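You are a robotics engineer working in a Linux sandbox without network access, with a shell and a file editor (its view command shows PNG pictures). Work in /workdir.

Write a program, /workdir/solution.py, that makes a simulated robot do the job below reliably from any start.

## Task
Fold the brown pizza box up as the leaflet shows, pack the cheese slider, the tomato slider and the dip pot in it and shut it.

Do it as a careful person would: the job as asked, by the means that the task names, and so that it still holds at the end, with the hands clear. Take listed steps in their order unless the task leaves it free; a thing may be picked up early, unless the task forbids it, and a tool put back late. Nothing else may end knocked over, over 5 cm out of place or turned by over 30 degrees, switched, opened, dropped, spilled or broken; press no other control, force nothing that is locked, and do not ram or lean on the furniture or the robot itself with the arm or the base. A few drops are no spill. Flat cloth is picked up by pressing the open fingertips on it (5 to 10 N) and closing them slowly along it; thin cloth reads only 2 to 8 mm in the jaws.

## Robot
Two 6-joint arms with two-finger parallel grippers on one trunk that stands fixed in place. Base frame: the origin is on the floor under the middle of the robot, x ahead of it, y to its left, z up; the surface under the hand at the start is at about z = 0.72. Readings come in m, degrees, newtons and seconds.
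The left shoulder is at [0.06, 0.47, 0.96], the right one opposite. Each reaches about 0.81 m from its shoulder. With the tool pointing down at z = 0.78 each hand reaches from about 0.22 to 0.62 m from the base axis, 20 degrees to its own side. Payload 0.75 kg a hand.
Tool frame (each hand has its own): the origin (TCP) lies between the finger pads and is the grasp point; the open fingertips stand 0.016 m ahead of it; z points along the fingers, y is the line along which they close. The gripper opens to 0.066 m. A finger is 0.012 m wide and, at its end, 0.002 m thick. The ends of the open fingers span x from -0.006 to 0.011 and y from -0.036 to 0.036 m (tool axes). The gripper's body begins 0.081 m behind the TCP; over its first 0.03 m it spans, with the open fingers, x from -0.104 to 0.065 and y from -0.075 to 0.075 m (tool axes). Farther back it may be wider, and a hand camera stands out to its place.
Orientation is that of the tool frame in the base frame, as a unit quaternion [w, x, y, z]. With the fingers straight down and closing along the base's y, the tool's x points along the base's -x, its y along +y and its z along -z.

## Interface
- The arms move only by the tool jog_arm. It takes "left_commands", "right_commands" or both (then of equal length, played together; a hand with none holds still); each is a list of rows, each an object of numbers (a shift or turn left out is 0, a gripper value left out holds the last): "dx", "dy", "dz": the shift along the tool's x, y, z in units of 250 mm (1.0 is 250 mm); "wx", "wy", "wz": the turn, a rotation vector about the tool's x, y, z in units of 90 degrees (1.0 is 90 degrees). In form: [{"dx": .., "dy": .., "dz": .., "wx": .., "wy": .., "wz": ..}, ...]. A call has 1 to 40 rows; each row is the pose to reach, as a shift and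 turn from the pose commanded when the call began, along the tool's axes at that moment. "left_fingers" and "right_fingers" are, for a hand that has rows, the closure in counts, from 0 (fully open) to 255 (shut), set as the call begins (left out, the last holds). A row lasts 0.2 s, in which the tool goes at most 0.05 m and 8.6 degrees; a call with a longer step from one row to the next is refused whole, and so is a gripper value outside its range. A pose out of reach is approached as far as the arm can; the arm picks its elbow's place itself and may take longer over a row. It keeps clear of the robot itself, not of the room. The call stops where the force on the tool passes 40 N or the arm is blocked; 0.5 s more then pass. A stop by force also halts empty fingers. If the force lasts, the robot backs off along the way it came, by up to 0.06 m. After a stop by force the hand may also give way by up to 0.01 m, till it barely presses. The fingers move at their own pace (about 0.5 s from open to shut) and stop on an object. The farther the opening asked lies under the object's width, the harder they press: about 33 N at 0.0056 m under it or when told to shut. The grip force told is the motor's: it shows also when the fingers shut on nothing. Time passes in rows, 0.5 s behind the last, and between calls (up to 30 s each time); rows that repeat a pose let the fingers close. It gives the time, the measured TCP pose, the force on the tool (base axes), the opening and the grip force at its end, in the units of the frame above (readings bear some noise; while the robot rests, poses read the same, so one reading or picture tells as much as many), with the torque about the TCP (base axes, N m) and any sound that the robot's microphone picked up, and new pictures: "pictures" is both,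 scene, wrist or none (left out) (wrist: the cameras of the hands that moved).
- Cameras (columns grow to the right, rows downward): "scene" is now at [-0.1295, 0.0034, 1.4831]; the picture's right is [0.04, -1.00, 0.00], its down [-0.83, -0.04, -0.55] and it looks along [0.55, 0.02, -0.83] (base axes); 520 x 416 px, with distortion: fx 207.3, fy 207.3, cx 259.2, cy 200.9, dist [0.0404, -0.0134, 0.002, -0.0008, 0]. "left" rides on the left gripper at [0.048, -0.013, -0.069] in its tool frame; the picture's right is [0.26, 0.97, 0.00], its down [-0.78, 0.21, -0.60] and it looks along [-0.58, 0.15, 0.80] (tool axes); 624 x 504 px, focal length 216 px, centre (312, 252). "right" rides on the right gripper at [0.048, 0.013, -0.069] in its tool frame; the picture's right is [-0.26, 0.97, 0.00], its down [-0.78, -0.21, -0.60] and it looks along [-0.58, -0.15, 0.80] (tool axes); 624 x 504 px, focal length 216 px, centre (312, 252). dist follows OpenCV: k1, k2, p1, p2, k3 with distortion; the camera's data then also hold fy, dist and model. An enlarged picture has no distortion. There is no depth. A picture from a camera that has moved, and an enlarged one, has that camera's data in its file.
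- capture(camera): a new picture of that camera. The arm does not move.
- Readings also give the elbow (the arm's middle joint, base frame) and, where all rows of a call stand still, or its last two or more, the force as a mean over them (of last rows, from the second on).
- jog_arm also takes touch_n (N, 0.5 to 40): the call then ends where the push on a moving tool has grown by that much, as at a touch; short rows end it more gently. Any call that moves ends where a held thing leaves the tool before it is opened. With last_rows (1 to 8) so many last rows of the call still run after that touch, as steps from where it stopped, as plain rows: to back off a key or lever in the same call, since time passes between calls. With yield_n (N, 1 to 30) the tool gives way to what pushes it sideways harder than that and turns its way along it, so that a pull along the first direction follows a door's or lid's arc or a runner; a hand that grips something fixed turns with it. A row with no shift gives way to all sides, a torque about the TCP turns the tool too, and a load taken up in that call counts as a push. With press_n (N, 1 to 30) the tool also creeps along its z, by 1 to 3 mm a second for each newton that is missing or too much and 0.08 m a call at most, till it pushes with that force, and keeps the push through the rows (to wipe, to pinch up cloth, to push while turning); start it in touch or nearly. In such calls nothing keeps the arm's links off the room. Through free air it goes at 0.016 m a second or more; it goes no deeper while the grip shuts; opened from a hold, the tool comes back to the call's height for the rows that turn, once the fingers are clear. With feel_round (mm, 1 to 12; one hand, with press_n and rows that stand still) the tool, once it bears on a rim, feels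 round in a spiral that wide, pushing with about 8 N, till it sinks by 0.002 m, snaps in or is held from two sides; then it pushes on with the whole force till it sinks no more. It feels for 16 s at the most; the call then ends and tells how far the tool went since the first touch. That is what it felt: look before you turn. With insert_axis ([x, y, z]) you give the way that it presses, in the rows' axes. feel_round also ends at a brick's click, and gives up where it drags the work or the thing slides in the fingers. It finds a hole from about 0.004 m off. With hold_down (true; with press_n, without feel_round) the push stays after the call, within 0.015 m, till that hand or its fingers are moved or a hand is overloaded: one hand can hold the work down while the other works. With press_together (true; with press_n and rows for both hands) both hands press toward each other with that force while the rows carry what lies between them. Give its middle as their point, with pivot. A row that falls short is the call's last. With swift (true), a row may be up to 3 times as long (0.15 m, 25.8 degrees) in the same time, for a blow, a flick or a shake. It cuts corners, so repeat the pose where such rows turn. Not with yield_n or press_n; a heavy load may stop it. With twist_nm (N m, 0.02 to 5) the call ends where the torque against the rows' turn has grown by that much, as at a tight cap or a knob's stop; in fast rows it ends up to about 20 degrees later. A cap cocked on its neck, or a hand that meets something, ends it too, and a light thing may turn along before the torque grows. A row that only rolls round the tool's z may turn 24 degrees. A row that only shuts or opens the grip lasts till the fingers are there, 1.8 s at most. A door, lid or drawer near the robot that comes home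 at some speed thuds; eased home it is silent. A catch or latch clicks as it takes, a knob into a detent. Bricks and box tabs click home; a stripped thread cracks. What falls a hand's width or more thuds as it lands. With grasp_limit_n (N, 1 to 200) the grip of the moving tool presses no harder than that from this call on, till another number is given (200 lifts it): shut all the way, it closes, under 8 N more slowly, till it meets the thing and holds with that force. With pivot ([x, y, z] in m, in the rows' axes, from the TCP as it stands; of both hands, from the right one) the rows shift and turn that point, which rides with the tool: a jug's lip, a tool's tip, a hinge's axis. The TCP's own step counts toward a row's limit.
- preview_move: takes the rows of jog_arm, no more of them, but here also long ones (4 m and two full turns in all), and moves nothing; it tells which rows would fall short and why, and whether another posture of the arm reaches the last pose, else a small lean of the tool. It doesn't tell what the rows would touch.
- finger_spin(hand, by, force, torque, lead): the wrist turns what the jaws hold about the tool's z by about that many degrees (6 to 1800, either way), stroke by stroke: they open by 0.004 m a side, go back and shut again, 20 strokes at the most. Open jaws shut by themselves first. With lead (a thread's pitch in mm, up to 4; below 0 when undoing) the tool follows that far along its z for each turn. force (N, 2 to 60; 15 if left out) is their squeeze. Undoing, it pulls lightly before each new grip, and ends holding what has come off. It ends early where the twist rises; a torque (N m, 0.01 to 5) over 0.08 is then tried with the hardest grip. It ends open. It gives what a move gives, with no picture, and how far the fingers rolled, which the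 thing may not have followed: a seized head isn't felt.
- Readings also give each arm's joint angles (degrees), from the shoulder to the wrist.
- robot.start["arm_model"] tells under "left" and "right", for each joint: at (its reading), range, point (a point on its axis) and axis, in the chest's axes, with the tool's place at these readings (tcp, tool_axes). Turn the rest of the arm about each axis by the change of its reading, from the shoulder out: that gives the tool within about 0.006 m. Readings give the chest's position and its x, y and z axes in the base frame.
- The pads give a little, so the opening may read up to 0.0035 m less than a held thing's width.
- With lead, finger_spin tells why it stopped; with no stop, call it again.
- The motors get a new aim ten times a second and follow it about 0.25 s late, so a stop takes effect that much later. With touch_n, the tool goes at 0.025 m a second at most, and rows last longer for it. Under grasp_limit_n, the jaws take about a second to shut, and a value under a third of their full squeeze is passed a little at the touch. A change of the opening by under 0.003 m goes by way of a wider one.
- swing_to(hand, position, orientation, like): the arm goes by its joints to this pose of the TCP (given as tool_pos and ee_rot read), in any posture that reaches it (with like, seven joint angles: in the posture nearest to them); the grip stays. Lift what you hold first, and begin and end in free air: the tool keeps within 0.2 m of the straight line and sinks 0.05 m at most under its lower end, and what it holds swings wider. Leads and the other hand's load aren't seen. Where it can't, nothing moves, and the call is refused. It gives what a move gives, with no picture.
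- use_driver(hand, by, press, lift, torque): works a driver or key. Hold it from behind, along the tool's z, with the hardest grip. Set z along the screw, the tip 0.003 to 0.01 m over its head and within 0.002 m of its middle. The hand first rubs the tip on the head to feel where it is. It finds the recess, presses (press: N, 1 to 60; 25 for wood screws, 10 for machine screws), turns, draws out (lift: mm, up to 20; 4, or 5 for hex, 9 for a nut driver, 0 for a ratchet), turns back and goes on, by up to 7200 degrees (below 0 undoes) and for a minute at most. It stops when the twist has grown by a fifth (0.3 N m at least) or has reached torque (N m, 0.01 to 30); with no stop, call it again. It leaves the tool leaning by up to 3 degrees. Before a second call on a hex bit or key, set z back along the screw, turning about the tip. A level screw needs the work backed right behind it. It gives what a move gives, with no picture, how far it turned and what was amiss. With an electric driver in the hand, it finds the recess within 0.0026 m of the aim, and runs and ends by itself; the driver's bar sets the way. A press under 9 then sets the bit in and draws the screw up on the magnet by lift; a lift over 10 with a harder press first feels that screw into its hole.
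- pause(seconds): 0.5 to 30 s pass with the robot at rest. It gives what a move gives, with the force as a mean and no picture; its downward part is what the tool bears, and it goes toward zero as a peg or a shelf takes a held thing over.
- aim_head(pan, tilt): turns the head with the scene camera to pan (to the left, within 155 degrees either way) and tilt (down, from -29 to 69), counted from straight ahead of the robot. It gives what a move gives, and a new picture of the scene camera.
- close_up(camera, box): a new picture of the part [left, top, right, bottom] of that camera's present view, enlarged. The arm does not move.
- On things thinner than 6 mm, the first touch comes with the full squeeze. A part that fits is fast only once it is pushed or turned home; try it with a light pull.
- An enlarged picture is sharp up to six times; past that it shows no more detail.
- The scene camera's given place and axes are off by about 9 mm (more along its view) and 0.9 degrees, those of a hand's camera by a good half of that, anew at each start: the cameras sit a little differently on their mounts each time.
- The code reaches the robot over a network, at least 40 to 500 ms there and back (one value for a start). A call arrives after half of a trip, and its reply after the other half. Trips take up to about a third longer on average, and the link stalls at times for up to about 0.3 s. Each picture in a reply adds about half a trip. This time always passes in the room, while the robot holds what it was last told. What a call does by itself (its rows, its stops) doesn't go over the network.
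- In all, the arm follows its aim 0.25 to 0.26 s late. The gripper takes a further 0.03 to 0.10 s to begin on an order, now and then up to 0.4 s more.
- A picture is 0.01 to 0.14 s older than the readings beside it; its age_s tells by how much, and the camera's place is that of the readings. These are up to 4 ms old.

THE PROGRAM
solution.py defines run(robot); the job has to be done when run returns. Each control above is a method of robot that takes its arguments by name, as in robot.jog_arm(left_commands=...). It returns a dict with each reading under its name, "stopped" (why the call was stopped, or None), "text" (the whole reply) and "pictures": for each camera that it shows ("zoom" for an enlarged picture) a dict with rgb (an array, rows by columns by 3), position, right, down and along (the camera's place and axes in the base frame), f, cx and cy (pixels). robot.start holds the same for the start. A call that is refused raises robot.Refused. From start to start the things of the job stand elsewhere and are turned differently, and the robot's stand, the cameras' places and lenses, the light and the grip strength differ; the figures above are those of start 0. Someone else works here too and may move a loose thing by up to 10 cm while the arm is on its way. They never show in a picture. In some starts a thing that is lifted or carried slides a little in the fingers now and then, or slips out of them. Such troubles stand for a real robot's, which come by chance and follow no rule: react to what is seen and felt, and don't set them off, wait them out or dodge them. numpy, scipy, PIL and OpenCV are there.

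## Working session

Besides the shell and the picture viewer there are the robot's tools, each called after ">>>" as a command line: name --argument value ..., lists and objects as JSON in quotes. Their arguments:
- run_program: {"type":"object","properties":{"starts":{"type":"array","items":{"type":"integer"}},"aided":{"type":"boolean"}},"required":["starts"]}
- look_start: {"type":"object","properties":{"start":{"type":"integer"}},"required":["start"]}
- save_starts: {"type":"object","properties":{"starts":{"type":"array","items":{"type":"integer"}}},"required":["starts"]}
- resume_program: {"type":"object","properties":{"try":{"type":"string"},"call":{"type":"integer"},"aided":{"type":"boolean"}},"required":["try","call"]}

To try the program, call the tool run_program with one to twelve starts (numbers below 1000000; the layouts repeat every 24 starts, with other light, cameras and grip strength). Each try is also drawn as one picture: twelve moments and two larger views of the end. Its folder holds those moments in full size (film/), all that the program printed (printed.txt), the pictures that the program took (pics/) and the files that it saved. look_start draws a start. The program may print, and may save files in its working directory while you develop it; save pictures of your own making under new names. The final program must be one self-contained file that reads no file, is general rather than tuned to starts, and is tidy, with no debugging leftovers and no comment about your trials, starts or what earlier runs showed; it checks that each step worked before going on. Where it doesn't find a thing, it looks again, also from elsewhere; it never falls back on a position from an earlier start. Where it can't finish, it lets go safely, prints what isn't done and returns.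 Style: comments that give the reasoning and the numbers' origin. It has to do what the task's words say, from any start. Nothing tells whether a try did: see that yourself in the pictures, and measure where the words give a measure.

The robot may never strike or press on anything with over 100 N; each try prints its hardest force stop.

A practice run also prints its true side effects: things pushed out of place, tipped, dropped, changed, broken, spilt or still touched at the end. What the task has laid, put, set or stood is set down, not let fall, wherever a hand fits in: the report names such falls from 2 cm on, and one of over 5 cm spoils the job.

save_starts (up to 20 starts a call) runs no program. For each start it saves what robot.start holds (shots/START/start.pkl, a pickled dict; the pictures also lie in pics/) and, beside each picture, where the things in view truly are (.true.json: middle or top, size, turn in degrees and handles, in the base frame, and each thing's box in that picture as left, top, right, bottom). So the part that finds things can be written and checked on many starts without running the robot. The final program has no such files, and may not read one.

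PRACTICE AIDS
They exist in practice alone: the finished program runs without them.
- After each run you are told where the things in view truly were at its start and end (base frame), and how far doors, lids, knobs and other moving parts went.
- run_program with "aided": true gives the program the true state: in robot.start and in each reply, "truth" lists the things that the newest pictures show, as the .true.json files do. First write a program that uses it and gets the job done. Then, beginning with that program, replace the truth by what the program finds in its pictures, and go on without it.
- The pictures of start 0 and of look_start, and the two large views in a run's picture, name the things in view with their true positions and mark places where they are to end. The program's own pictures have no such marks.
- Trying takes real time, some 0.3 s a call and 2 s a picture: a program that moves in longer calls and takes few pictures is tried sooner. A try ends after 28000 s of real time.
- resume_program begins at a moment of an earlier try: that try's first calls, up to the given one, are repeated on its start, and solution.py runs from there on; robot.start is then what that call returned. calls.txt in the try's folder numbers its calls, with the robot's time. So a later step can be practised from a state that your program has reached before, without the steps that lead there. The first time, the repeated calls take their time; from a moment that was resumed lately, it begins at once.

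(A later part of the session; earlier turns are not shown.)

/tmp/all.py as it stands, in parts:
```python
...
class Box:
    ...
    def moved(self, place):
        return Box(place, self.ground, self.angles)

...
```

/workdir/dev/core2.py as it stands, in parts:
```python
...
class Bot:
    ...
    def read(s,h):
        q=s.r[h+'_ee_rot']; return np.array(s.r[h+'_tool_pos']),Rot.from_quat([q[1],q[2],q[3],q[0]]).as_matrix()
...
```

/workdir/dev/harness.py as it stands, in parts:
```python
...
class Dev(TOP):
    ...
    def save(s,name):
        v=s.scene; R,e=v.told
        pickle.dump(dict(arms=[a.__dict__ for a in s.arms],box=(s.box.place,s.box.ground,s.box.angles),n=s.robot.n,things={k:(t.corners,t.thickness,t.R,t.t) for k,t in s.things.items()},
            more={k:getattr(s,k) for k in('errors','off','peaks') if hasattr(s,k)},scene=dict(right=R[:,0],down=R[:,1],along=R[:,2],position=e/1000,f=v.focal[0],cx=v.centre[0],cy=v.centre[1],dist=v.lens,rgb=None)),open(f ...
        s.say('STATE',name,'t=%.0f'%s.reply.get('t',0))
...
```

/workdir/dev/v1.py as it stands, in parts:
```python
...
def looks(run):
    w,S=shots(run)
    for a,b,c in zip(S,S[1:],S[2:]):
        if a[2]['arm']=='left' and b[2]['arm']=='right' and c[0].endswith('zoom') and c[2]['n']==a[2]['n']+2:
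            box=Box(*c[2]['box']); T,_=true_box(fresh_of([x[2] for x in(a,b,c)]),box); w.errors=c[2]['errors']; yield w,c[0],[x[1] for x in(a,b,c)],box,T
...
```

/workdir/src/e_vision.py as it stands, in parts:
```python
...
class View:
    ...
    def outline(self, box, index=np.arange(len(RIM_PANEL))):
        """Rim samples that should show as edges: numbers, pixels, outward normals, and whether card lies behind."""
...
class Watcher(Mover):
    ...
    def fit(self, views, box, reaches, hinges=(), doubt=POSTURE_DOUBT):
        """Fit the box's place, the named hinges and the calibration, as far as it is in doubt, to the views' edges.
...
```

```bash
cd /workdir && cat src/g_pack.py dev/harness.py dev/t1.py dev/t2.py dev/t3.py dev/mk.py dev/crash.py dev/dry.py dev/shot.py dev/v1.py dev/load.py
```

```text
# ---------------------------------------------------------------- packing and shutting

Item = namedtuple('Item', 'radius height')
ITEMS = {'cheese slider': Item(27.5, 42.0), 'tomato slider': Item(27.5, 42.0), 'dip pot': Item(26.0, 28.0)}
GENTLE_GRIP = 4.0       # buns dent from 7 N on
LOOSE_GAP = 62.0        # lets an item go without shoving its neighbours
GRIP_HEIGHT = 27.0      # of the TCP over an item's underside
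CARRY_HEIGHT = 69.0     # of an item's underside: just over the walls
# Places in the box (u, v) that keep an item a centimetre from where the flap and the wings come down.
SLOTS = [(u, v) for u in (-42, -22, -2, 18, 38) for v in (-50, -25, 0, 25, 50)]


def item_slab(name, foot):
    radius, height = ITEMS[name].radius - 3, ITEMS[name].height
    return Slab([(radius * cos(a), radius * sin(a)) for a in range(0, 360, 30)], height, t=np.array(foot, float))


class Packer(Folder):
    def packed(self, name):
        u, v, _ = self.box.axes() @ (self.things[name].t - self.box.at(0, 0))
        return abs(u + 2) < 60 and abs(v) < 68

    def grips(self, foot, gap, *gone):
        """Either hand's poses at an item that stands at 'foot', worst first; 'index' tells how the item is held."""
        lean, veer, flip = (a.ravel() for a in np.meshgrid(np.arange(0, 50, 3.5), np.arange(-90, 91, 10), (90, 270)))
        things, plans = self.things, []
        self.things = {name: slab for name, slab in things.items() if name not in (*gone, 'tray')}
        for arm in self.arms:
            R = rot(2, np.radians(veer)) @ tilted(unit((arm.shoulder - foot) * [1, 1, 0]), lean, 0 * lean, flip)
            tips = np.array([foot, [*foot[:2], TABLE + CARRY_HEIGHT]]) + UP * GRIP_HEIGHT + (R @ TIP)[:, None]
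            plans += [plan._replace(index=(arm, lean[plan.index], flip[plan.index])) for plan in self.rate(
                arm, R, tips, gap, [self.box], ['base'], lean / 6 + abs(veer) / 20, len(R))][::-1]
        self.things = things
        return plans

    def plan_packing(self, name):
        """The poses at the item and at its slot, chosen so that those still to come find room for the fingers too.

        The hand leans alike in both, so the item stays level.
        """
        names = [name] + [other for other in ITEMS if other != name and not self.packed(other)]
        feet = np.array([self.box.at(*slot) for slot in SLOTS] + [self.things[n].t for n in ITEMS if n not in names])
        picks = [{plan.index: plan for plan in self.grips(self.things[other].t, FULL_GAP, *names[:k + 1])}
                 for k, other in enumerate(names)]
        places, scores, crowding = {}, {}, {}
        for slot, foot in enumerate(feet[:len(SLOTS)]):
            plans = self.grips(foot, LOOSE_GAP, *ITEMS)
            if plans:
                places[slot] = plans
                scores[slot] = [np.array([min(plan.score, pick[plan.index].score) if plan.index in pick and
                                          abs(plan.q - pick[plan.index].q).max() < 2.2 else -np.inf for plan in plans])
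                                for pick in picks]
                balls = np.array([plan.balls[0] for plan in plans])[:, None] - feet[:, None]
                clear = np.maximum(norm(balls[..., :2]) - 27.5, balls[..., 2] - 42) - RADII
                crowding[slot] = 3 * np.maximum(6 - clear.min(-1), 0)
        best, taken = (-np.inf,), list(range(len(SLOTS), len(feet)))
        for slots in itertools.permutations(places, len(names)):
            apart = min(norm(a - b) for a, b in itertools.combinations(feet[[*slots, *taken]], 2))
            if apart > 59:
                values = [scores[slot][k] - crowding[slot][:, [*slots[:k], *taken]].sum(1) for k, slot in enumerate(slots)]
                worth = min(map(np.max, values)) + np.mean([value.max() for value in values]) + 2 * min(apart, 68)
                if worth > best[0]:
                    best = worth, places[slots[0]][values[0].argmax()]
        if len(best) == 1:
            raise Miss(f'no hand can take the {name} to a free place in the box')
        self.note('worth', round(best[0]))
        return picks[0][best[1].index], best[1]

    def pack_item(self, name):
        pick, place = self.plan_packing(name)
        arm, (grasp, lifted, placed, over) = pick.arm, [Way(tip, plan.R) for plan in (pick, place) for tip in plan.tips]
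        self.note('carry', name, arm.name, round(pick.score), round(place.score), 'lean', np.degrees(np.arccos(-grasp.R[2, 2])), 'slot', self.local(placed.tip - placed.R @ TIP))
        self.make_room(arm, np.r_[pick.q, place.q])
        self.hover(arm, *lifted[:2], FULL_GAP)
        planned = self.things[name].t
        self.spot(arm, name)
        shift = self.things[name].t - planned
        if norm(shift) > 15:
            raise Miss(f'the {name} is not where it was')
        grasp, lifted = (way._replace(tip=way.tip + shift) for way in (grasp, lifted))
        self.approach(arm, grasp, ITEMS[name].height - 2)
        self.show(arm, 'grasp')
        arm.holding = True
        self.move(arm, gap=0, rest=8, grasp_limit_n=GENTLE_GRIP)
        self.show(arm, 'shut')
        self.check_held(arm, name)
        self.move(arm, lifted._replace(step=15), over._replace(step=20))
        self.check_held(arm, name)
        self.approach(arm, placed._replace(tip=placed.tip - UP), 12)
        self.show(arm, 'placed')
        self.check_held(arm, name)
        self.things[name] = item_slab(name, placed.tip - placed.R @ TIP - UP * GRIP_HEIGHT)
        self.release(arm, LOOSE_GAP)
        self.move(arm, over._replace(step=15))

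    def approach(self, arm, way, height):
        """Come straight down to a way, taking out what the arm is off at some height above it."""
        above = way._replace(tip=way.tip + UP * height)
        self.move(arm, above._replace(tip=above.tip + UP * 6, step=15), rest=1)
        self.settle(arm)
        self.move(arm, above, way._replace(step=6), rest=1)

    def check_held(self, arm, name):
        if self.opening(arm) < ITEMS[name].radius:
            raise Miss(f'the {name} is not in the fingers')

    def pack(self):
        for name in ITEMS:
            self.insist(f'pack the {name}', lambda: self.packed(name), lambda: self.pack_item(name), 2)
            self.save(name.split()[0])

    def lid_stroke(self, back, side, flip, along):
        """Box, way and opening for each step that swings the lid over and leads its flap in behind the front wall.

        The rear finger pushes the lid up and slides toward its end, which pulls the back wall upright before the
        wings reach the ears. Then it slides back, and the front finger comes down on the flap and bends it in.
        """
        out, steps = self.box.axes()[0], []
        wall, lid, flap = (self.box.angles[name] for name in ('back wall', 'lid', 'flap'))
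        # Back wall, lid and flap, how far the rear finger is from the lid's end, the lean, the opening and the push.
        keys = [(wall + (90 - wall) * f, lid + (38 - lid) * f, flap, np.interp(f, [0, 0.6, 1], [18, 36, 15]),
                 -back * (1 - f), 66, 0) for f in np.linspace(0, 1, 13)]
        keys += [(90, 45, flap, 14, 0, 66, 0), (90, 53, flap, 16, 0, 66, 0), (90, 59, flap, 32, 0, 66, 0),
                 (90, 64, flap, 48, 2, 66, 1), (90, 66, 85, 53, 7, 62, 3), (90, 67, 100, 55, 11, 57, 5),
                 (90, 68, 110, 55, 13, 52, 6), (90, 73, 108, 55, 12, 53, 6), (90, 78, 105, 55, 10, 54, 6)]
        for wall, lid, flap, depth, lean, gap, push in keys:
            box, R = self.box.folded({'back wall': wall, 'lid': lid, 'flap': flap}), tilted(out, lean + 0 * side, side, flip)
            crease = box.crease('lid')
            tip = under_edge(crease.point(lid, PANELS['lid'].reach, -along), crease.radial(lid), -out, depth, R, gap)
            steps.append((box, Way(tip, R, crease.normal(lid) * min(lid / 30, 1.4) - out * push), gap))
        return steps

    def shut_lid(self):
        n, out, options = 150, self.box.axes()[0], []
        back, side, flip = self.rng.uniform(-15, 25, n), self.rng.uniform(-25, 25, n), self.rng.choice([0, 180], n)
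        for along in (-30, 0):
            steps = self.lid_stroke(back, side, flip, along)
            boxes, ways, _ = zip(*[steps[k] for k in np.linspace(0, len(steps) - 1, 8).astype(int)])
            tips, R = (np.stack(part, 1) for part in list(zip(*ways))[:2])
            plans = self.rate(self.right, R, tips, FULL_GAP, boxes, ('lid', 'flap', *STRIP), abs(side) / 4 + abs(back) / 8)
            options.append(([plan._replace(index=(plan.index, along)) for plan in plans],
                            self.ridge_plans(self.left, 90, (80, 86), [self.box, steps[-1][0]])))
        work, hold = self.team(options)
        arm, (i, along) = work.arm, work.index
        steps = self.lid_stroke(back[i], side[i], flip[i], along)
        self.press(hold, 16)
        first = steps[0][1]
        self.hover(arm, first.tip - out * 8 - first.R[:, 2] * 30, first.R, FULL_GAP)
        self.move(arm, first._replace(tip=first.tip - out * 8))
        names = ('back wall', 'lid', 'flap', 'wing+', 'wing-')
        self.trace(arm, names, [way for _, way, gap in steps[:15]])
        for _, way, gap in steps[15:]:
            self.trace(arm, names, [way], gap=gap)
        self.box = self.box.folded({'back wall': 90, 'lid': 78, 'flap': 90})
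        self.trace(arm, names, [way._replace(force=-UP)], gap=FULL_GAP)
        holder = hold.arm
        self.move(holder, Way(hold.tips[0], hold.R), Way(hold.tips[0] + UP * 20 + out * 25, hold.R))
        R = tilted(out, 0.0, side[i], flip[i])
        self.trace(arm, names, [Way(self.box.at(60, along, height), R, -UP * push, 5)
                                for height, push in ((74, 3), (66, 5), (59, 8), (58, 10))])
        self.take(self.robot.pause(seconds=20))
        self.box = self.box.folded({'lid': 90})
        self.trace(arm, names, [Way(self.box.at(60, along, height), R) for height in (62, 75, 110)])

    def shut(self):
        self.insist('shut the lid', lambda: self.box.angles['lid'] > 84, self.shut_lid, 1)
import pickle, time
np.set_printoptions(precision=1, suppress=True, linewidth=200)
TRUE={'left side':'side-','right side':'side+','left front ear':'front ear-','right front ear':'front ear+','left back ear':'back ear-','right back ear':'back ear+','left lid wing':'wing-','right lid wing':'wing+','lid flap':'flap'}
SHORT=lambda k:''.join(w[0] for w in k.split()).upper()+k[-1]*(k[-1] in'+-')
I=lambda v:'['+' '.join('%.0f'%x for x in v)+']'
class Counter:
    def __init__(s,robot,n=0): s._r=robot; s.start=robot.start; s.Refused=robot.Refused; s.n=n; s.known={}; s.fresh={}
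    def __getattr__(s,k):
        f=getattr(s._r,k)
        def g(**a):
            r=f(**a); s.n+=1; s.learn(r); return r
        return g
    def learn(s,r):
        s.last=r.get('truth')
        for t in r.get('truth') or []:
            k=t['name'].replace('brown pizza box','').strip() or 'base'; k=TRUE.get(k,k); s.known[k]=s.fresh[k]=t
def true_box(fresh,box):
    ang={k:t['now'] for k,t in fresh.items() if 'now' in t and k in PANELS}; b=box.folded(ang); P=[];Q=[]
    for k,t in fresh.items():
        if k=='base': P.append(b.at(0,0,1.5,'base')); Q.append(t['centre'])
        elif k in PANELS and k in('side+','side-','front wall','back wall','lid','flap'): P.append(b.crease(k).middle); Q.append(t['pivot'])
    if len(P)<3: return b,None
    P=np.array(P);Q=np.array(Q)*1000+[0,0,.5]; p=P[:,:2]-P[:,:2].mean(0); q=Q[:,:2]-Q[:,:2].mean(0)
    a=np.arctan2(np.sum(p[:,0]*q[:,1]-p[:,1]*q[:,0]),np.sum(p*q)); R=rot(2,a)[:2,:2]
    return b.moved(np.r_[Q[:,:2].mean(0)+R@(b.place[:2]-P[:,:2].mean(0)),b.place[2]+np.degrees(a)]),abs(Q[:,2]-P[:,2]).max()
def known_things(T):
    o={}
    for k in('cheese slider','tomato slider','dip pot'):
        if k in T: c=np.array(T[k]['centre'])*1000; o[k]=item_slab(k,np.r_[c[:2],c[2]-T[k]['size'][2]*500])
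    if 'order tray' in T: t=T['order tray']; o['tray']=Slab(rectangle(-50,50,-135,135),9,rot(2,np.radians(t['yaw'])),np.r_[np.array(t['centre'][:2])*1000,TABLE])
    if 'pizza box leaflet' in T: c=np.array(T['pizza box leaflet']['centre'])*1000; yaw=T['pizza box leaflet']['yaw']
    else: c=np.array([420,-500,853.]); yaw=-135
    R=rot(2,np.radians(yaw))@rot(0,np.radians(54)); o['leaflet']=Slab(rectangle(-210,210,-200,164),60,R,c-R[:,2]*60)
    return o
class Dev(TOP):
    def __init__(s,robot,state=None):
        s.log=open('log.txt','w'); s.rec=[]; s.shots=[]; s.off=np.zeros(3); s.fine=s.both=False
        c=Counter(robot); c.learn(robot.start)
        if state: c.start=state['stub']
        super().__init__(c)
        if state:
            for arm,d in zip(s.arms,state['arms']): arm.__dict__.update(d)
            s.box=Box(*state['box']); s.robot.n=state['n']; s.things={k:item_slab(k,np.r_[v[3][:2],max(v[3][2],723)]) if k in ITEMS else Slab(*v) for k,v in state['things'].items()}
            s.__dict__.update({{'shift':'off'}.get(k,k):v for k,v in state['more'].items()}); s.scene=View(state['scene'],None,None); s.scene.R,s.scene.eye=s.camera(s.scene,s.errors)
    def say(s,*a): print(s.robot.n,*a,file=s.log,flush=True)
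    def save(s,name):
        v=s.scene; R,e=v.told
        pickle.dump(dict(arms=[a.__dict__ for a in s.arms],box=(s.box.place,s.box.ground,s.box.angles),n=s.robot.n,things={k:(t.corners,t.thickness,t.R,t.t) for k,t in s.things.items()},
            more={k:getattr(s,k) for k in('errors','off','peaks') if hasattr(s,k)},scene=dict(right=R[:,0],down=R[:,1],along=R[:,2],position=e/1000,f=v.focal[0],cx=v.centre[0],cy=v.centre[1],dist=v.lens,rgb=None)),open(f'state_{name}.pkl','wb'))
        s.say('STATE',name,'t=%.0f'%s.reply.get('t',0))
    def take(s,r):
        for l in r['text'].split('\n'):
            if getattr(s,'reply',None) is not None and l and not l.startswith(('t:','left_','right_','chest','head pan','left joints allow','right joints allow','stops so far','picture','scene','left:','right:','truth','zoom')): s.say('|',l[:220])
        return super().take(r)
    def play(s,paths,gaps=None,**k):
        try: super().play(paths,gaps,**k)
        finally:
            for a in paths: s.rec.append((s.robot.n,a.name,a.q,a.measured(),a.sliding,a.force,np.array(s.reply[a.name+'_wrist_force']),a.sent,a.offsets))
            pickle.dump(s.rec,open('rec.pkl','wb'))
    def view(s,picture,arm=None):
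        v=super().view(picture,arm)
        s.shots.append(dict(n=s.robot.n,arm=arm and arm.name,pic={k:x for k,x in picture.items() if k!='rgb'},read=[a.read for a in s.arms],gaps=[a.gap for a in s.arms],errors=s.errors,box=s.box and (s.box.place,s.box.ground,s.box.angles),truth=s.robot.last))
        pickle.dump(s.shots,open('shots.pkl','wb')); return v
    def note(s,what,*a):
        if what=='team':
            sc,w,h=a
            if w is None: s.say('team none'); return
            d=lambda p:f"{p.arm.name[0]} {p.score:.0f} at {I(s.local(p.tips[0])[:2])} z {I(100*(s.box.axes()@p.R.reshape(-1,3,3)[-1][:,2])[:2])}"
            s.say(f'team {sc:.0f} apart {arm_to_arm(w.balls[:,None],h.balls).min():.0f}:',d(w),'|',d(h))
        else: s.say(what,*a)
    def local(s,p): return s.box.axes()@(p-s.box.at(0,0,0))
    def show(s,arm,tag=''):
        p=arm.pose(arm.measured())[0]; A=s.box.axes()
        s.say(' ',tag,arm.name[0],'tip',I(s.local(p)),'err',I(A@(p-arm.pose()[0])),'ff',I(A@arm.force),'F',I(A@s.reply[arm.name+'_wrist_force']),'gap %.1f'%s.opening(arm),'grip',s.reply[arm.name+'_grip_force'])
    def tell(s,tag=''):
        b,dz=true_box(s.robot.fresh,s.box)
        s.say('   T',tag,b.place+s.off,'' if dz is None or dz<2.5 else f'dz {dz:.0f}',' '.join(f"{SHORT(k)}={t['now']:.0f}" for k,t in sorted(s.robot.fresh.items()) if abs(t.get('now',0))>0.5))
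        return b
    def peek(s,tag='',cam='scene'):
        s.robot.fresh={}; s.robot.capture(camera=cam); return s.tell(tag)
    def trace(s,arm,name,ways,**k):
        if not s.fine: s.move(arm,*ways,rest=1,**k); s.show(arm,name); return
        for i in range(0,len(ways),s.fine):
            s.robot.fresh={}; s.move(arm,*ways[i:i+s.fine],pictures='both' if s.both else 'scene',**k); k={}; F=s.robot.fresh
            names=('front wall','wall top','inner wall','side+','side-') if name=='front wall' else (name,) if isinstance(name,str) else name
            s.show(arm,' '.join('%s=%.0f'%(SHORT(n),F[n]['now']) for n in names if n in F))
    def look(s,angles={}):
        s.box=s.box.folded(angles); s.robot.fresh={}
        for a in s.arms: s.hand_view(a)
        s.zoom_view(s.box.at(0,0,20,'base') if s.box.ground=='base' else s.box.at(-200,0))
        b=s.tell('look'); s.box=b.moved(b.place+s.off); s.items()
    def items(s):
        for k,t in known_things(s.robot.fresh).items():
            if k in ITEMS:
                t.t[:2]+=s.off[:2]
                if k not in s.things or norm(t.t-s.things[k].t)>2: s.say('   item',k,t.t,'local',I(s.local(t.t)),{a:b for a,b in s.robot.fresh[k].items() if a not in('name','centre','size','box','yaw')})
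                s.things[k]=t
    def spot(s,arm,name):
        s.robot.fresh={}; s.hand_view(arm); s.items()
    def begin(s):
        s.scene=s.view(s.robot.start['pictures']['scene']); s.box=find_blank(s.scene); s.things=known_things(s.robot.known)
        s.say('found',s.box.place); s.robot.fresh={}; share=s.calibrate(); b,_=true_box(s.robot.fresh,s.box); s.off=s.box.place-b.place
        s.things=known_things(s.robot.known); s.say('cal share %.2f'%share,s.box.place,'off truth',s.off,list(s.things))
        for e in(s.errors[:12],s.errors[12:24]): s.say(e*np.r_[[57.3]*9,[1]*3])
        s.save('cal')
_init=View.__init__
def _vi(s,p,arm,balls): _init(s,p if p['rgb'] is not None else dict(p,rgb=np.zeros((416,520,3),np.uint8)),arm,balls)
View.__init__=_vi
def AB(a,b,h=45): return np.array([(a+b)/2**.5,(a-b)/2**.5,h])
def run(robot):
    global STATE
    if STATE:
        q=np.radians([np.delete(robot.start[n+'_joint angles'],2)*Arm(n).signs for n in('left','right')])
        STATE=min(STATE,key=lambda st:abs(np.array([a['read'] for a in st['arms']])-q).sum())
    d=Dev(robot,STATE)
    try: test(d)
    except Exception as e:
        import traceback; d.say(traceback.format_exc()[-900:])
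    d.say('END t=%.0f'%d.reply.get('t',0))
def test(d):
    if not STATE: d.begin()
    d.fold_sides(); d.save('sides')
    d.fold_ears(); d.save('ears'); d.fine=5
    d.fold_front(); d.save('front'); d.fine=2
    d.insist('raise the back wall', lambda: d.box.angles['back wall'] > 35, d.rock_up, 1)
    d.save('up'); d.fine=0
    d.fold_lid()
    d.insist('set down', lambda: d.box.ground=='base', d.rock_down, 1)
    d.save('down')
def test(d):
    d.fine=0; d.look()
    if d.box.ground=='lid':
        d.fold_lid()
        d.insist('set down', lambda: d.box.ground=='base', d.rock_down, 1)
        d.save('down')
    d.pack(); d.fine=2
    d.shut()
def test(d):
    arm=d.right; d.park(d.left); d.park(arm); out=[]; rng=np.random.default_rng(1); p0,R0=arm.sent
    def row(tip,R): return dict(zip(('dx','dy','dz','wx','wy','wz'),np.r_[(tip-R@TIP-p0)@R0/250,turn_vector(R0.T@R)/(np.pi/2)].tolist()))
    while len(out)<200:
        t=0 if len(out)<70 else 30
        R=tilted(np.array([1.,0,0]),rng.uniform(-t,t)*1.,rng.uniform(-t,t)*1.,rng.uniform(-180,180)); x,y=rng.uniform(175,290),rng.uniform(-260,-120)
        tips=np.c_[np.full(39,x),np.full(39,y),np.linspace(880,728,39)]; q=arm.solve(tips,R)
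        if joint_room(q).min()<0 or abs(q[:,5]-arm.q[5]).max()>2.8: continue
        c=clearance(arm.balls(q,66),[PLATE])
        if c[-1]>25 or c[0]<35: continue
        r=d.robot.preview_move(right_commands=[row(t,R) for t in tips]); out.append((tips,R,r['text']))
        if len(out)<4: d.say(r['text'][:700])
    pickle.dump((out,arm.gap),open('prev.pkl','wb'))
import sys,glob,pickle,base64,re
# mk.py test.py [state.pkl ...]
s=''.join(open(f).read() for f in sorted(glob.glob('/workdir/src/[a-y]_*.py')))
top=re.findall(r'^class (\w+)\((?:Watcher|Folder|Packer|Closer|Mover|Tracker|Finder)\)',s,re.M)[-1]
s+=f'TOP={top}\n'+open('/workdir/dev/harness.py').read()+open(sys.argv[1]).read()
if len(sys.argv)>2:
    stub=pickle.load(open('/workdir/shots/1/start.pkl','rb')); stub.pop('arm_model'); stub['text']=''
    for p in stub['pictures'].values(): p['rgb']=None
    S=[dict(pickle.load(open(f,'rb')),stub=stub) for f in sys.argv[2:]]
    s+="\nimport base64\nSTATE=pickle.loads(base64.b64decode('%s'))\n"%base64.b64encode(pickle.dumps(S)).decode(); print('resume call',[st['n'] for st in S])
else: s+='\nSTATE=None\n'
open('/workdir/solution.py','w').write(s)
# runs solution.py against an ideal kinematic robot, to catch crashes before a remote run
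import sys,os,pickle,copy
src=open('/workdir/solution.py').read(); G={}; exec(compile(src,'/workdir/solution.py','exec'),G); globals().update(G)
os.makedirs('/tmp/dry',exist_ok=True); os.chdir('/tmp/dry')
class Ideal:
    Refused=RuntimeError
    def __init__(s):
        s.start=pickle.load(open('/workdir/shots/%s/start.pkl'%(sys.argv[1] if len(sys.argv)>1 else 1),'rb')); s.r=dict(s.start,text='',truth=[]); s.arms={h:Arm(h) for h in('left','right')}; s.pose={}
        for k,h in enumerate(s.arms):
            w,x,y,z=s.r[h+'_ee_rot']; s.put(h,*(STATE[0]['arms'][k]['sent'] if STATE else (np.array(s.r[h+'_tool_pos'])*1000,Rotation.from_quat([x,y,z,w]).as_matrix())))
    def put(s,h,p,R):
        s.pose[h]=p,R; a=s.arms[h]; q=a.solve(p+R@TIP,R)
        if not np.isfinite(q).all(): print('command out of reach',h); return
        s.r[h+'_tool_pos']=list(p/1000); s.r[h+'_ee_rot']=list(np.roll(Rotation.from_matrix(R).as_quat(),1)); s.r[h+'_joint angles']=list(np.insert(np.degrees(q*a.signs),2,0))
    def jog_arm(s,**k):
        for h in s.arms:
            if h+'_commands' in k:
                c=k[h+'_commands'][-1]; p,R=s.pose[h]; s.put(h,p+R@[c['dx'],c['dy'],c['dz']]*250,R@turn(np.array([c['wx'],c['wy'],c['wz']])*np.pi/2))
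            if h+'_fingers' in k: s.r[h+'_finger_gap']=np.interp(k[h+'_fingers'],[0,80,160,255],[.066,.045,.024,.002])
        s.r['t']+=0.9+0.2*max(len(k.get(h+'_commands',[])) for h in s.arms); return dict(s.r)
    def pause(s,seconds): s.r['t']+=seconds; return dict(s.r)
    def aim_head(s,**k): return dict(s.r)
    def capture(s,camera): return dict(s.r)
    def close_up(s,camera,box): return dict(s.r,pictures={'zoom':s.start['pictures']['scene']})
G['Dev'].look=lambda s,angles={},*a,**k: setattr(s,'box',s.box.folded({n:a+12*(n[:4]=='wing' and 70<a<86) for n,a in s.box.angles.items()}))
G['Dev'].check_edge=G['Dev'].check_held=lambda *a:None
G['run'](Ideal()); L=open('log.txt').read().split('\n'); print('\n'.join(l[:200] for l in L[-int(os.environ.get('N',12)):]))
# kinematic dry run of solution.py on a layout: dry.py layout
import sys,os,glob,json
exec(compile(open('/workdir/solution.py').read(),'/workdir/solution.py','exec'))
os.makedirs('/tmp/dry',exist_ok=True); os.chdir('/tmp/dry')
class Fake:
    Refused=RuntimeError
    def __init__(s,n): s.start=pickle.load(open(f'/workdir/shots/{n}/start.pkl','rb'))
    def pause(s,**k): return s.start
class Dry(Dev):
    t=0
    def say(s,*a): print(*a)
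    def take(s,r):
        if getattr(s,'reply',None) is None: super().take(r)
    def play(s,paths,gaps=None,**k):
        for a,g in (gaps or {}).items(): a.gap=g
        n=max(map(len,paths.values())); s.t+=0.2*n+0.9
        B={a:a.balls(np.array([q for q,_ in (paths[a]+paths[a][-1:]*n)[:n]] if a in paths else [a.q]*n)) for a in s.arms}
        c=min(clearance(B[a],s.room()).min() for a in paths); m=arm_to_arm(*B.values()).min()
        if not min(c,m)>8: print('   CLOSE room %.0f arms %.0f'%(c,m),[a.name for a in paths],sys._getframe(2).f_code.co_name,sys._getframe(3).f_code.co_name)
        for a,p in paths.items(): a.q,a.force=p[-1]; a.read=a.q
    def look(s,angles={}): s.box=s.box.folded(angles); s.t+=2
    def show(s,*a): pass
    def trace(s,arm,name,ways,**k): s.move(arm,*ways,**k)
    def opening(s,a): return 3
    def peek(s,*a,**k): return s.box
    def save(s,n): print('--',n,'t=%.0f'%s.t,'cpu %.0f'%time.process_time())
    def hand_view(s,a): pass
    def zoom_view(s,*a): pass
    def begin(s):
        s.box=Box([*np.array(T['brown pizza box']['centre'][:2])*1000,T['brown pizza box']['yaw']-90]); s.things=known_things(T)
        for arm in s.arms:
            for tip,R in s.viewpoints(arm,6): s.fly(arm,tip,R)
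            s.park(arm)
        s.save('cal')
for n in map(int,sys.argv[1:]):
    T={}
    for f in glob.glob(f'/workdir/shots/{n}/pics/*.true.json'):
        for t in json.load(open(f))['things']: T.setdefault(t['name'],t)
    print('== layout',n); d=Dry(Fake(n))
    try: test(d)
    except GiveUp as e: print('GIVEUP',e)
exec(open('/workdir/dev/feas.py').read())
def shots(run,state=None):
    """list of (name, View, record) of a run, pictures matched to the harness' records in order"""
    run=glob.glob(f'/workdir/runs/{run}*')[0]; S=pickle.load(open(run+'/shots.pkl','rb')); files=sorted(glob.glob(run+'/pics/*.png'),key=lambda f:int(f.split('/')[-1].split('_')[0]))
    meta=[(f,json.load(open(f[:-4]+'.json'))) for f in files if os.path.exists(f[:-4]+'.json')]; w=F(Still(1)); out=[]; k=0
    st=sorted(glob.glob(run+'/state_*.pkl')) or [state]
    if st[0]:
        for a,d in zip(w.arms,pickle.load(open(st[0],'rb'))['arms']): a.mount=d['mount']
    for r in S:
        j=next((j for j in range(k,len(meta)) if np.allclose(meta[j][1]['position'],r['pic']['position'],atol=3e-4) and abs(meta[j][1]['f']-r['pic']['f'])<0.6 and np.allclose(meta[j][1]['along'],r['pic']['along'],atol=2e-3) and abs(meta[j][1]['cx']-r['pic']['cx'])<1),None)
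        if j is None: continue
        k=j+1; w.errors=r['errors']
        for a,q,g in zip(w.arms,r['read'],r['gaps']): a.read,a.gap,a.offsets=q,g,w.arm_errors(a,w.errors)[:6]
        out.append((meta[j][0].split('/')[-1][:-4],w.view(dict(r['pic'],rgb=np.array(Image.open(meta[j][0]).convert('RGB'))),{'left':w.left,'right':w.right}.get(r['arm'])),r))
    return w,out
def draw(view,lines,out=None,s=2,col=(0,255,0),im=None):
    if im is None: im=cv2.resize(view.rgb.astype(np.uint8),None,fx=s,fy=s,interpolation=cv2.INTER_CUBIC)
    for L in lines:
        P=np.concatenate([np.linspace(a,b,20) for a,b in zip(L,L[1:])]); P=P[(P-view.eye)@view.R[:,2]>10]
        if len(P): cv2.polylines(im,[np.clip((view.project(P)*s-.5)*8,-1e6,1e6).astype(np.int32)],False,col,1,cv2.LINE_AA,3)
    if out: Image.fromarray(im).save(out)
    return im
def wire(box): return [sl.world(np.c_[np.r_[sl.corners,sl.corners[:1]],np.full(len(sl.corners)+1,CARD)]) for sl in box.slabs.values()]
import os
exec(open('/workdir/dev/shot.py').read())
src=open('/workdir/dev/harness.py').read(); exec(src[:src.index('class Counter')]); exec(src[src.index('def true_box'):src.index('def known_things')])
def fresh_of(recs):
    o={}
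    for r in recs:
        for t in r['truth'] or []:
            k=t['name'].replace('brown pizza box','').strip() or 'base'; o[TRUE.get(k,k)]=t
    return o
def looks(run):
    w,S=shots(run)
    for a,b,c in zip(S,S[1:],S[2:]):
        if a[2]['arm']=='left' and b[2]['arm']=='right' and c[0].endswith('zoom') and c[2]['n']==a[2]['n']+2:
            box=Box(*c[2]['box']); T,_=true_box(fresh_of([x[2] for x in(a,b,c)]),box); w.errors=c[2]['errors']; yield w,c[0],[x[1] for x in(a,b,c)],box,T
def diff(b,T,lim=2.5): return ' '.join(f"{SHORT(k)} {b.angles[k]:.0f}/{T.angles[k]:.0f}" for k in PANELS if k not in('wall top','inner wall') and abs(b.angles[k]-T.angles[k])>lim)+(f" top {b.angles['wall top']+b.angles['inner wall']:.0f}/{T.angles['wall top']+T.angles['inner wall']:.0f}" if abs(b.angles['wall top']+b.angles['inner wall']-T.angles['wall top']-T.angles['inner wall'])>4 else '')
if __name__=='__main__':
  for run in sys.argv[1:]:
    last=None
    for w,name,views,box,T in looks(run):
        t=time.time(); ch=[k for k in HINGES if last and abs(T.angles[k]-last.angles[k])>8 or abs(T.angles[k]-box.angles[k])>8]; last=T
        loose=[{k:np.arange(-20*('ear' in k),112,4)} for k in ch if k not in('front wall','wall top')]
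        if 'front wall' in ch or 'wall top' in ch: loose.append({'front wall':np.arange(0,100,5),'wall top':np.arange(0,95,6)})
        b,share=w.locate(views,bent(box,['wall top'],[(box.angles['wall top']+box.angles['inner wall'])/2]),loose,30)
        print(run,name,'%.2f'%share,b.place-T.place,[SHORT(k) for k in ch],diff(b,T),'%.1fs'%(time.time()-t),flush=True)
import glob,pickle,json,sys,time
_src=''.join(open(f).read() for f in sorted(glob.glob('/workdir/src/[a-y]_*.py')))
open('/tmp/all.py','w').write(_src); exec(compile(_src,'/tmp/all.py','exec'))
np.set_printoptions(precision=1,suppress=True,linewidth=170)
from PIL import Image
class Still:
    def __init__(s,n): s.start=pickle.load(open(f'/workdir/shots/{n}/start.pkl','rb'))
def truths(n):
    T={}
    for f in glob.glob(f'/workdir/shots/{n}/pics/*.true.json'):
        for t in json.load(open(f))['things']: T.setdefault(t['name'],t)
    if 'order tray' not in T:
        d=np.array(T['tomato slider']['centre'])-T['dip pot']['centre']; T['order tray']=dict(centre=T['cheese slider']['centre'],yaw=np.degrees(np.arctan2(d[1],d[0]))-90)
    return T
```

```bash
cd /workdir && export OMP_NUM_THREADS=1 && cat dev/feas.py && ls runs | tail -30 | tr '\n' ' ' && python3 dev/v1.py 037_start11 049 2>&1 | cut -c1-200
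```

```text
exec(open('/workdir/dev/load.py').read())
TOP=[v for k,v in list(globals().items()) if isinstance(v,type) and issubclass(v,Mover)][-1]
def AB(a,b,h=45): return np.array([(a+b)/2**.5,(a-b)/2**.5,h])
class F(TOP):
    def note(s,w,*a): s.noted=a
def mk(n=0):
    f=F(Still(n)); T=truths(n); src=open('/workdir/dev/harness.py').read(); exec(src[src.index('def known_things'):src.index('class Dev')],globals()); f.things=known_things(T); return f
def why(f,arm,tips,R,gap,boxes,touched=()):
    q=arm.solve(np.array(tips),np.array(R)); o=[]
    for k,(qq,b) in enumerate(zip(q,boxes)):
        if not np.isfinite(qq).all(): o.append('unreach'); continue
        B=arm.balls(qq,gap); d={n:s.distance(B)-RADII for n,s in dict(f.things,plate=PLATE).items()}
        for n,s in b.slabs.items(): x=s.distance(B)-RADII; x[:FINGER_COUNT]+=999 if n in touched else 10; x[:2]=999; d[n]=x
        n=min(d,key=lambda n:d[n].min()); o.append(f"q{np.degrees(qq[[1,3,4,5]]).round().astype(int).tolist()} {n}#{d[n].argmin()}:{d[n].min():.0f}")
    return ' | '.join(o)
022_start1 023_start1 024_start1 025_start1 026_start1 027_start1 028_start1 029_start1 030_start1 031_start1 032_start1 033_start1 034_start1 035_start1 036_start1 037_start1 037_start11 037_start20 038_start20 039_start20 040_start20 041_start20 042_start20 043_start20 044_start20 045_start20 046_start20 047_start20 048_start20 049_start20 037_start11 065_zoom 0.77 [4.3 5.  0.7] [] S+ 3/0 0.8s
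037_start11 079_zoom 0.85 [3.8 5.2 0.5] []  0.7s
037_start11 103_zoom 0.82 [3.9 5.4 0.6] ['S-']  0.6s
037_start11 125_zoom 0.70 [4.7 4.6 0.2] ['S-', 'FE-', 'BE-'] S- 90/87 0.9s
037_start11 136_zoom 0.75 [3.3 7.1 0.3] [] S+ 3/0 0.5s
037_start11 158_zoom 0.65 [4.5 5.6 0.9] ['S+'] S+ 92/81 0.6s
037_start11 173_zoom 0.71 [4.8 5.3 0.9] ['FE+', 'BE+'] S- 90/86 0.8s
037_start11 184_zoom 0.62 [4.2 4.5 0.5] [] S+ 93/88 S- 89/86 0.5s
037_start11 194_zoom 0.62 [4.1 4.1 0.8] [] S+ 93/88 S- 89/86 0.5s
037_start11 212_zoom 0.73 [5.3 5.1 0.6] ['BE+'] S- 89/86 0.7s
037_start11 223_zoom 0.69 [3.6 5.3 0.6] []  0.5s
037_start11 240_zoom 0.63 [4.3 5.8 0.1] ['FE+'] S+ 87/81 0.6s
037_start11 256_zoom 0.72 [3.2 5.1 0.8] ['FE-']  0.7s
037_start11 272_zoom 0.74 [4.3 5.8 0.2] ['BE-'] FE+ 89/86 0.7s
037_start11 283_zoom 0.70 [3.4 5.  0.5] []  0.5s
037_start11 300_zoom 0.43 [3.4 9.7 1.1] ['FW', 'WT'] FW 32/14 S+ 84/81 top 20/43 2.4s
037_start11 317_zoom 0.67 [2.8 4.2 0.8] ['FW', 'WT'] FW 13/10 2.5s
049 351_zoom 0.75 [-4.6 -0.5 -0.2] [] F 4/0 S- 87/89 W- 92/95 0.5s
049 363_zoom 0.79 [-3.2 -0.6  0. ] []  0.4s
049 383_zoom 0.84 [-2.5 -1.9 -0.6] ['F'] W- 92/95 0.6s
049 395_zoom 0.85 [-3.4 -1.8 -0.4] [] W+ -2/1 W- 92/95 0.5s
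049 416_zoom 0.73 [-4.2 -2.2  0. ] ['W+'] S+ 86/89 W+ 80/86 0.6s
049 429_zoom 0.70 [-2.1 -0.6 -0.3] []  0.5s
049 444_zoom 0.73 [-3.8  0.1 -0.3] []  0.6s
049 459_zoom 0.74 [-2.7 -0.6 -0.4] [] F 68/71 S+ 92/89 0.5s
049 475_zoom 0.66 [-2.6 -0.8 -0.3] [] S+ 92/89 0.5s
049 507_zoom 0.78 [-2.5 -1.3 -0.3] ['BW', 'L', 'F'] L 96/91 F 76/88 1.1s
```

```bash
cd /workdir && export OMP_NUM_THREADS=1 && cat > /tmp/a.py <<'E'
exec(open('/workdir/dev/v1.py').read().split("if __name__")[0])
for w,name,views,box,T in looks('037_start11'):
    if name=='158_zoom':
        T2=w.fit(views,T.moved(T.place+[4.5,5.2,.5]),(5,3))[0]; print(T2.place-T.place,T.angles)
        ims=[]
        for v in views:
            s=2 if v.arm else 2
            im=cv2.resize(v.raw.astype(np.uint8),None,fx=s,fy=s,interpolation=cv2.INTER_CUBIC)
            idx,px,nr,inner=v.outline(T2)
            for p,i in zip(px,inner): cv2.circle(im,tuple((p*s).astype(int)),1,(0,255,0) if not i else (0,255,255),-1)
            ims.append(im); print(im.shape)
        Image.fromarray(ims[2]).save('/tmp/z.png'); Image.fromarray(np.concatenate([ims[0][:600],ims[1][:600]])).save('/tmp/h.png')
E
python3 /tmp/a.py
```

```text
[3.1 6.8 0.7] {'base': 0.0, 'front wall': 0.1, 'wall top': -0.2, 'inner wall': 0.0, 'back wall': 0.0, 'lid': -0.0, 'flap': 0.0, 'side+': 80.8, 'front ear+': -0.9, 'back ear+': -1.0, 'wing+': 0.0, 'side-': 86.3, 'front ear-': -12.6, 'back ear-': -12.6, 'wing-': 0.0}
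(1008, 1248, 3)
(1008, 1248, 3)
(834, 1040, 3)
```

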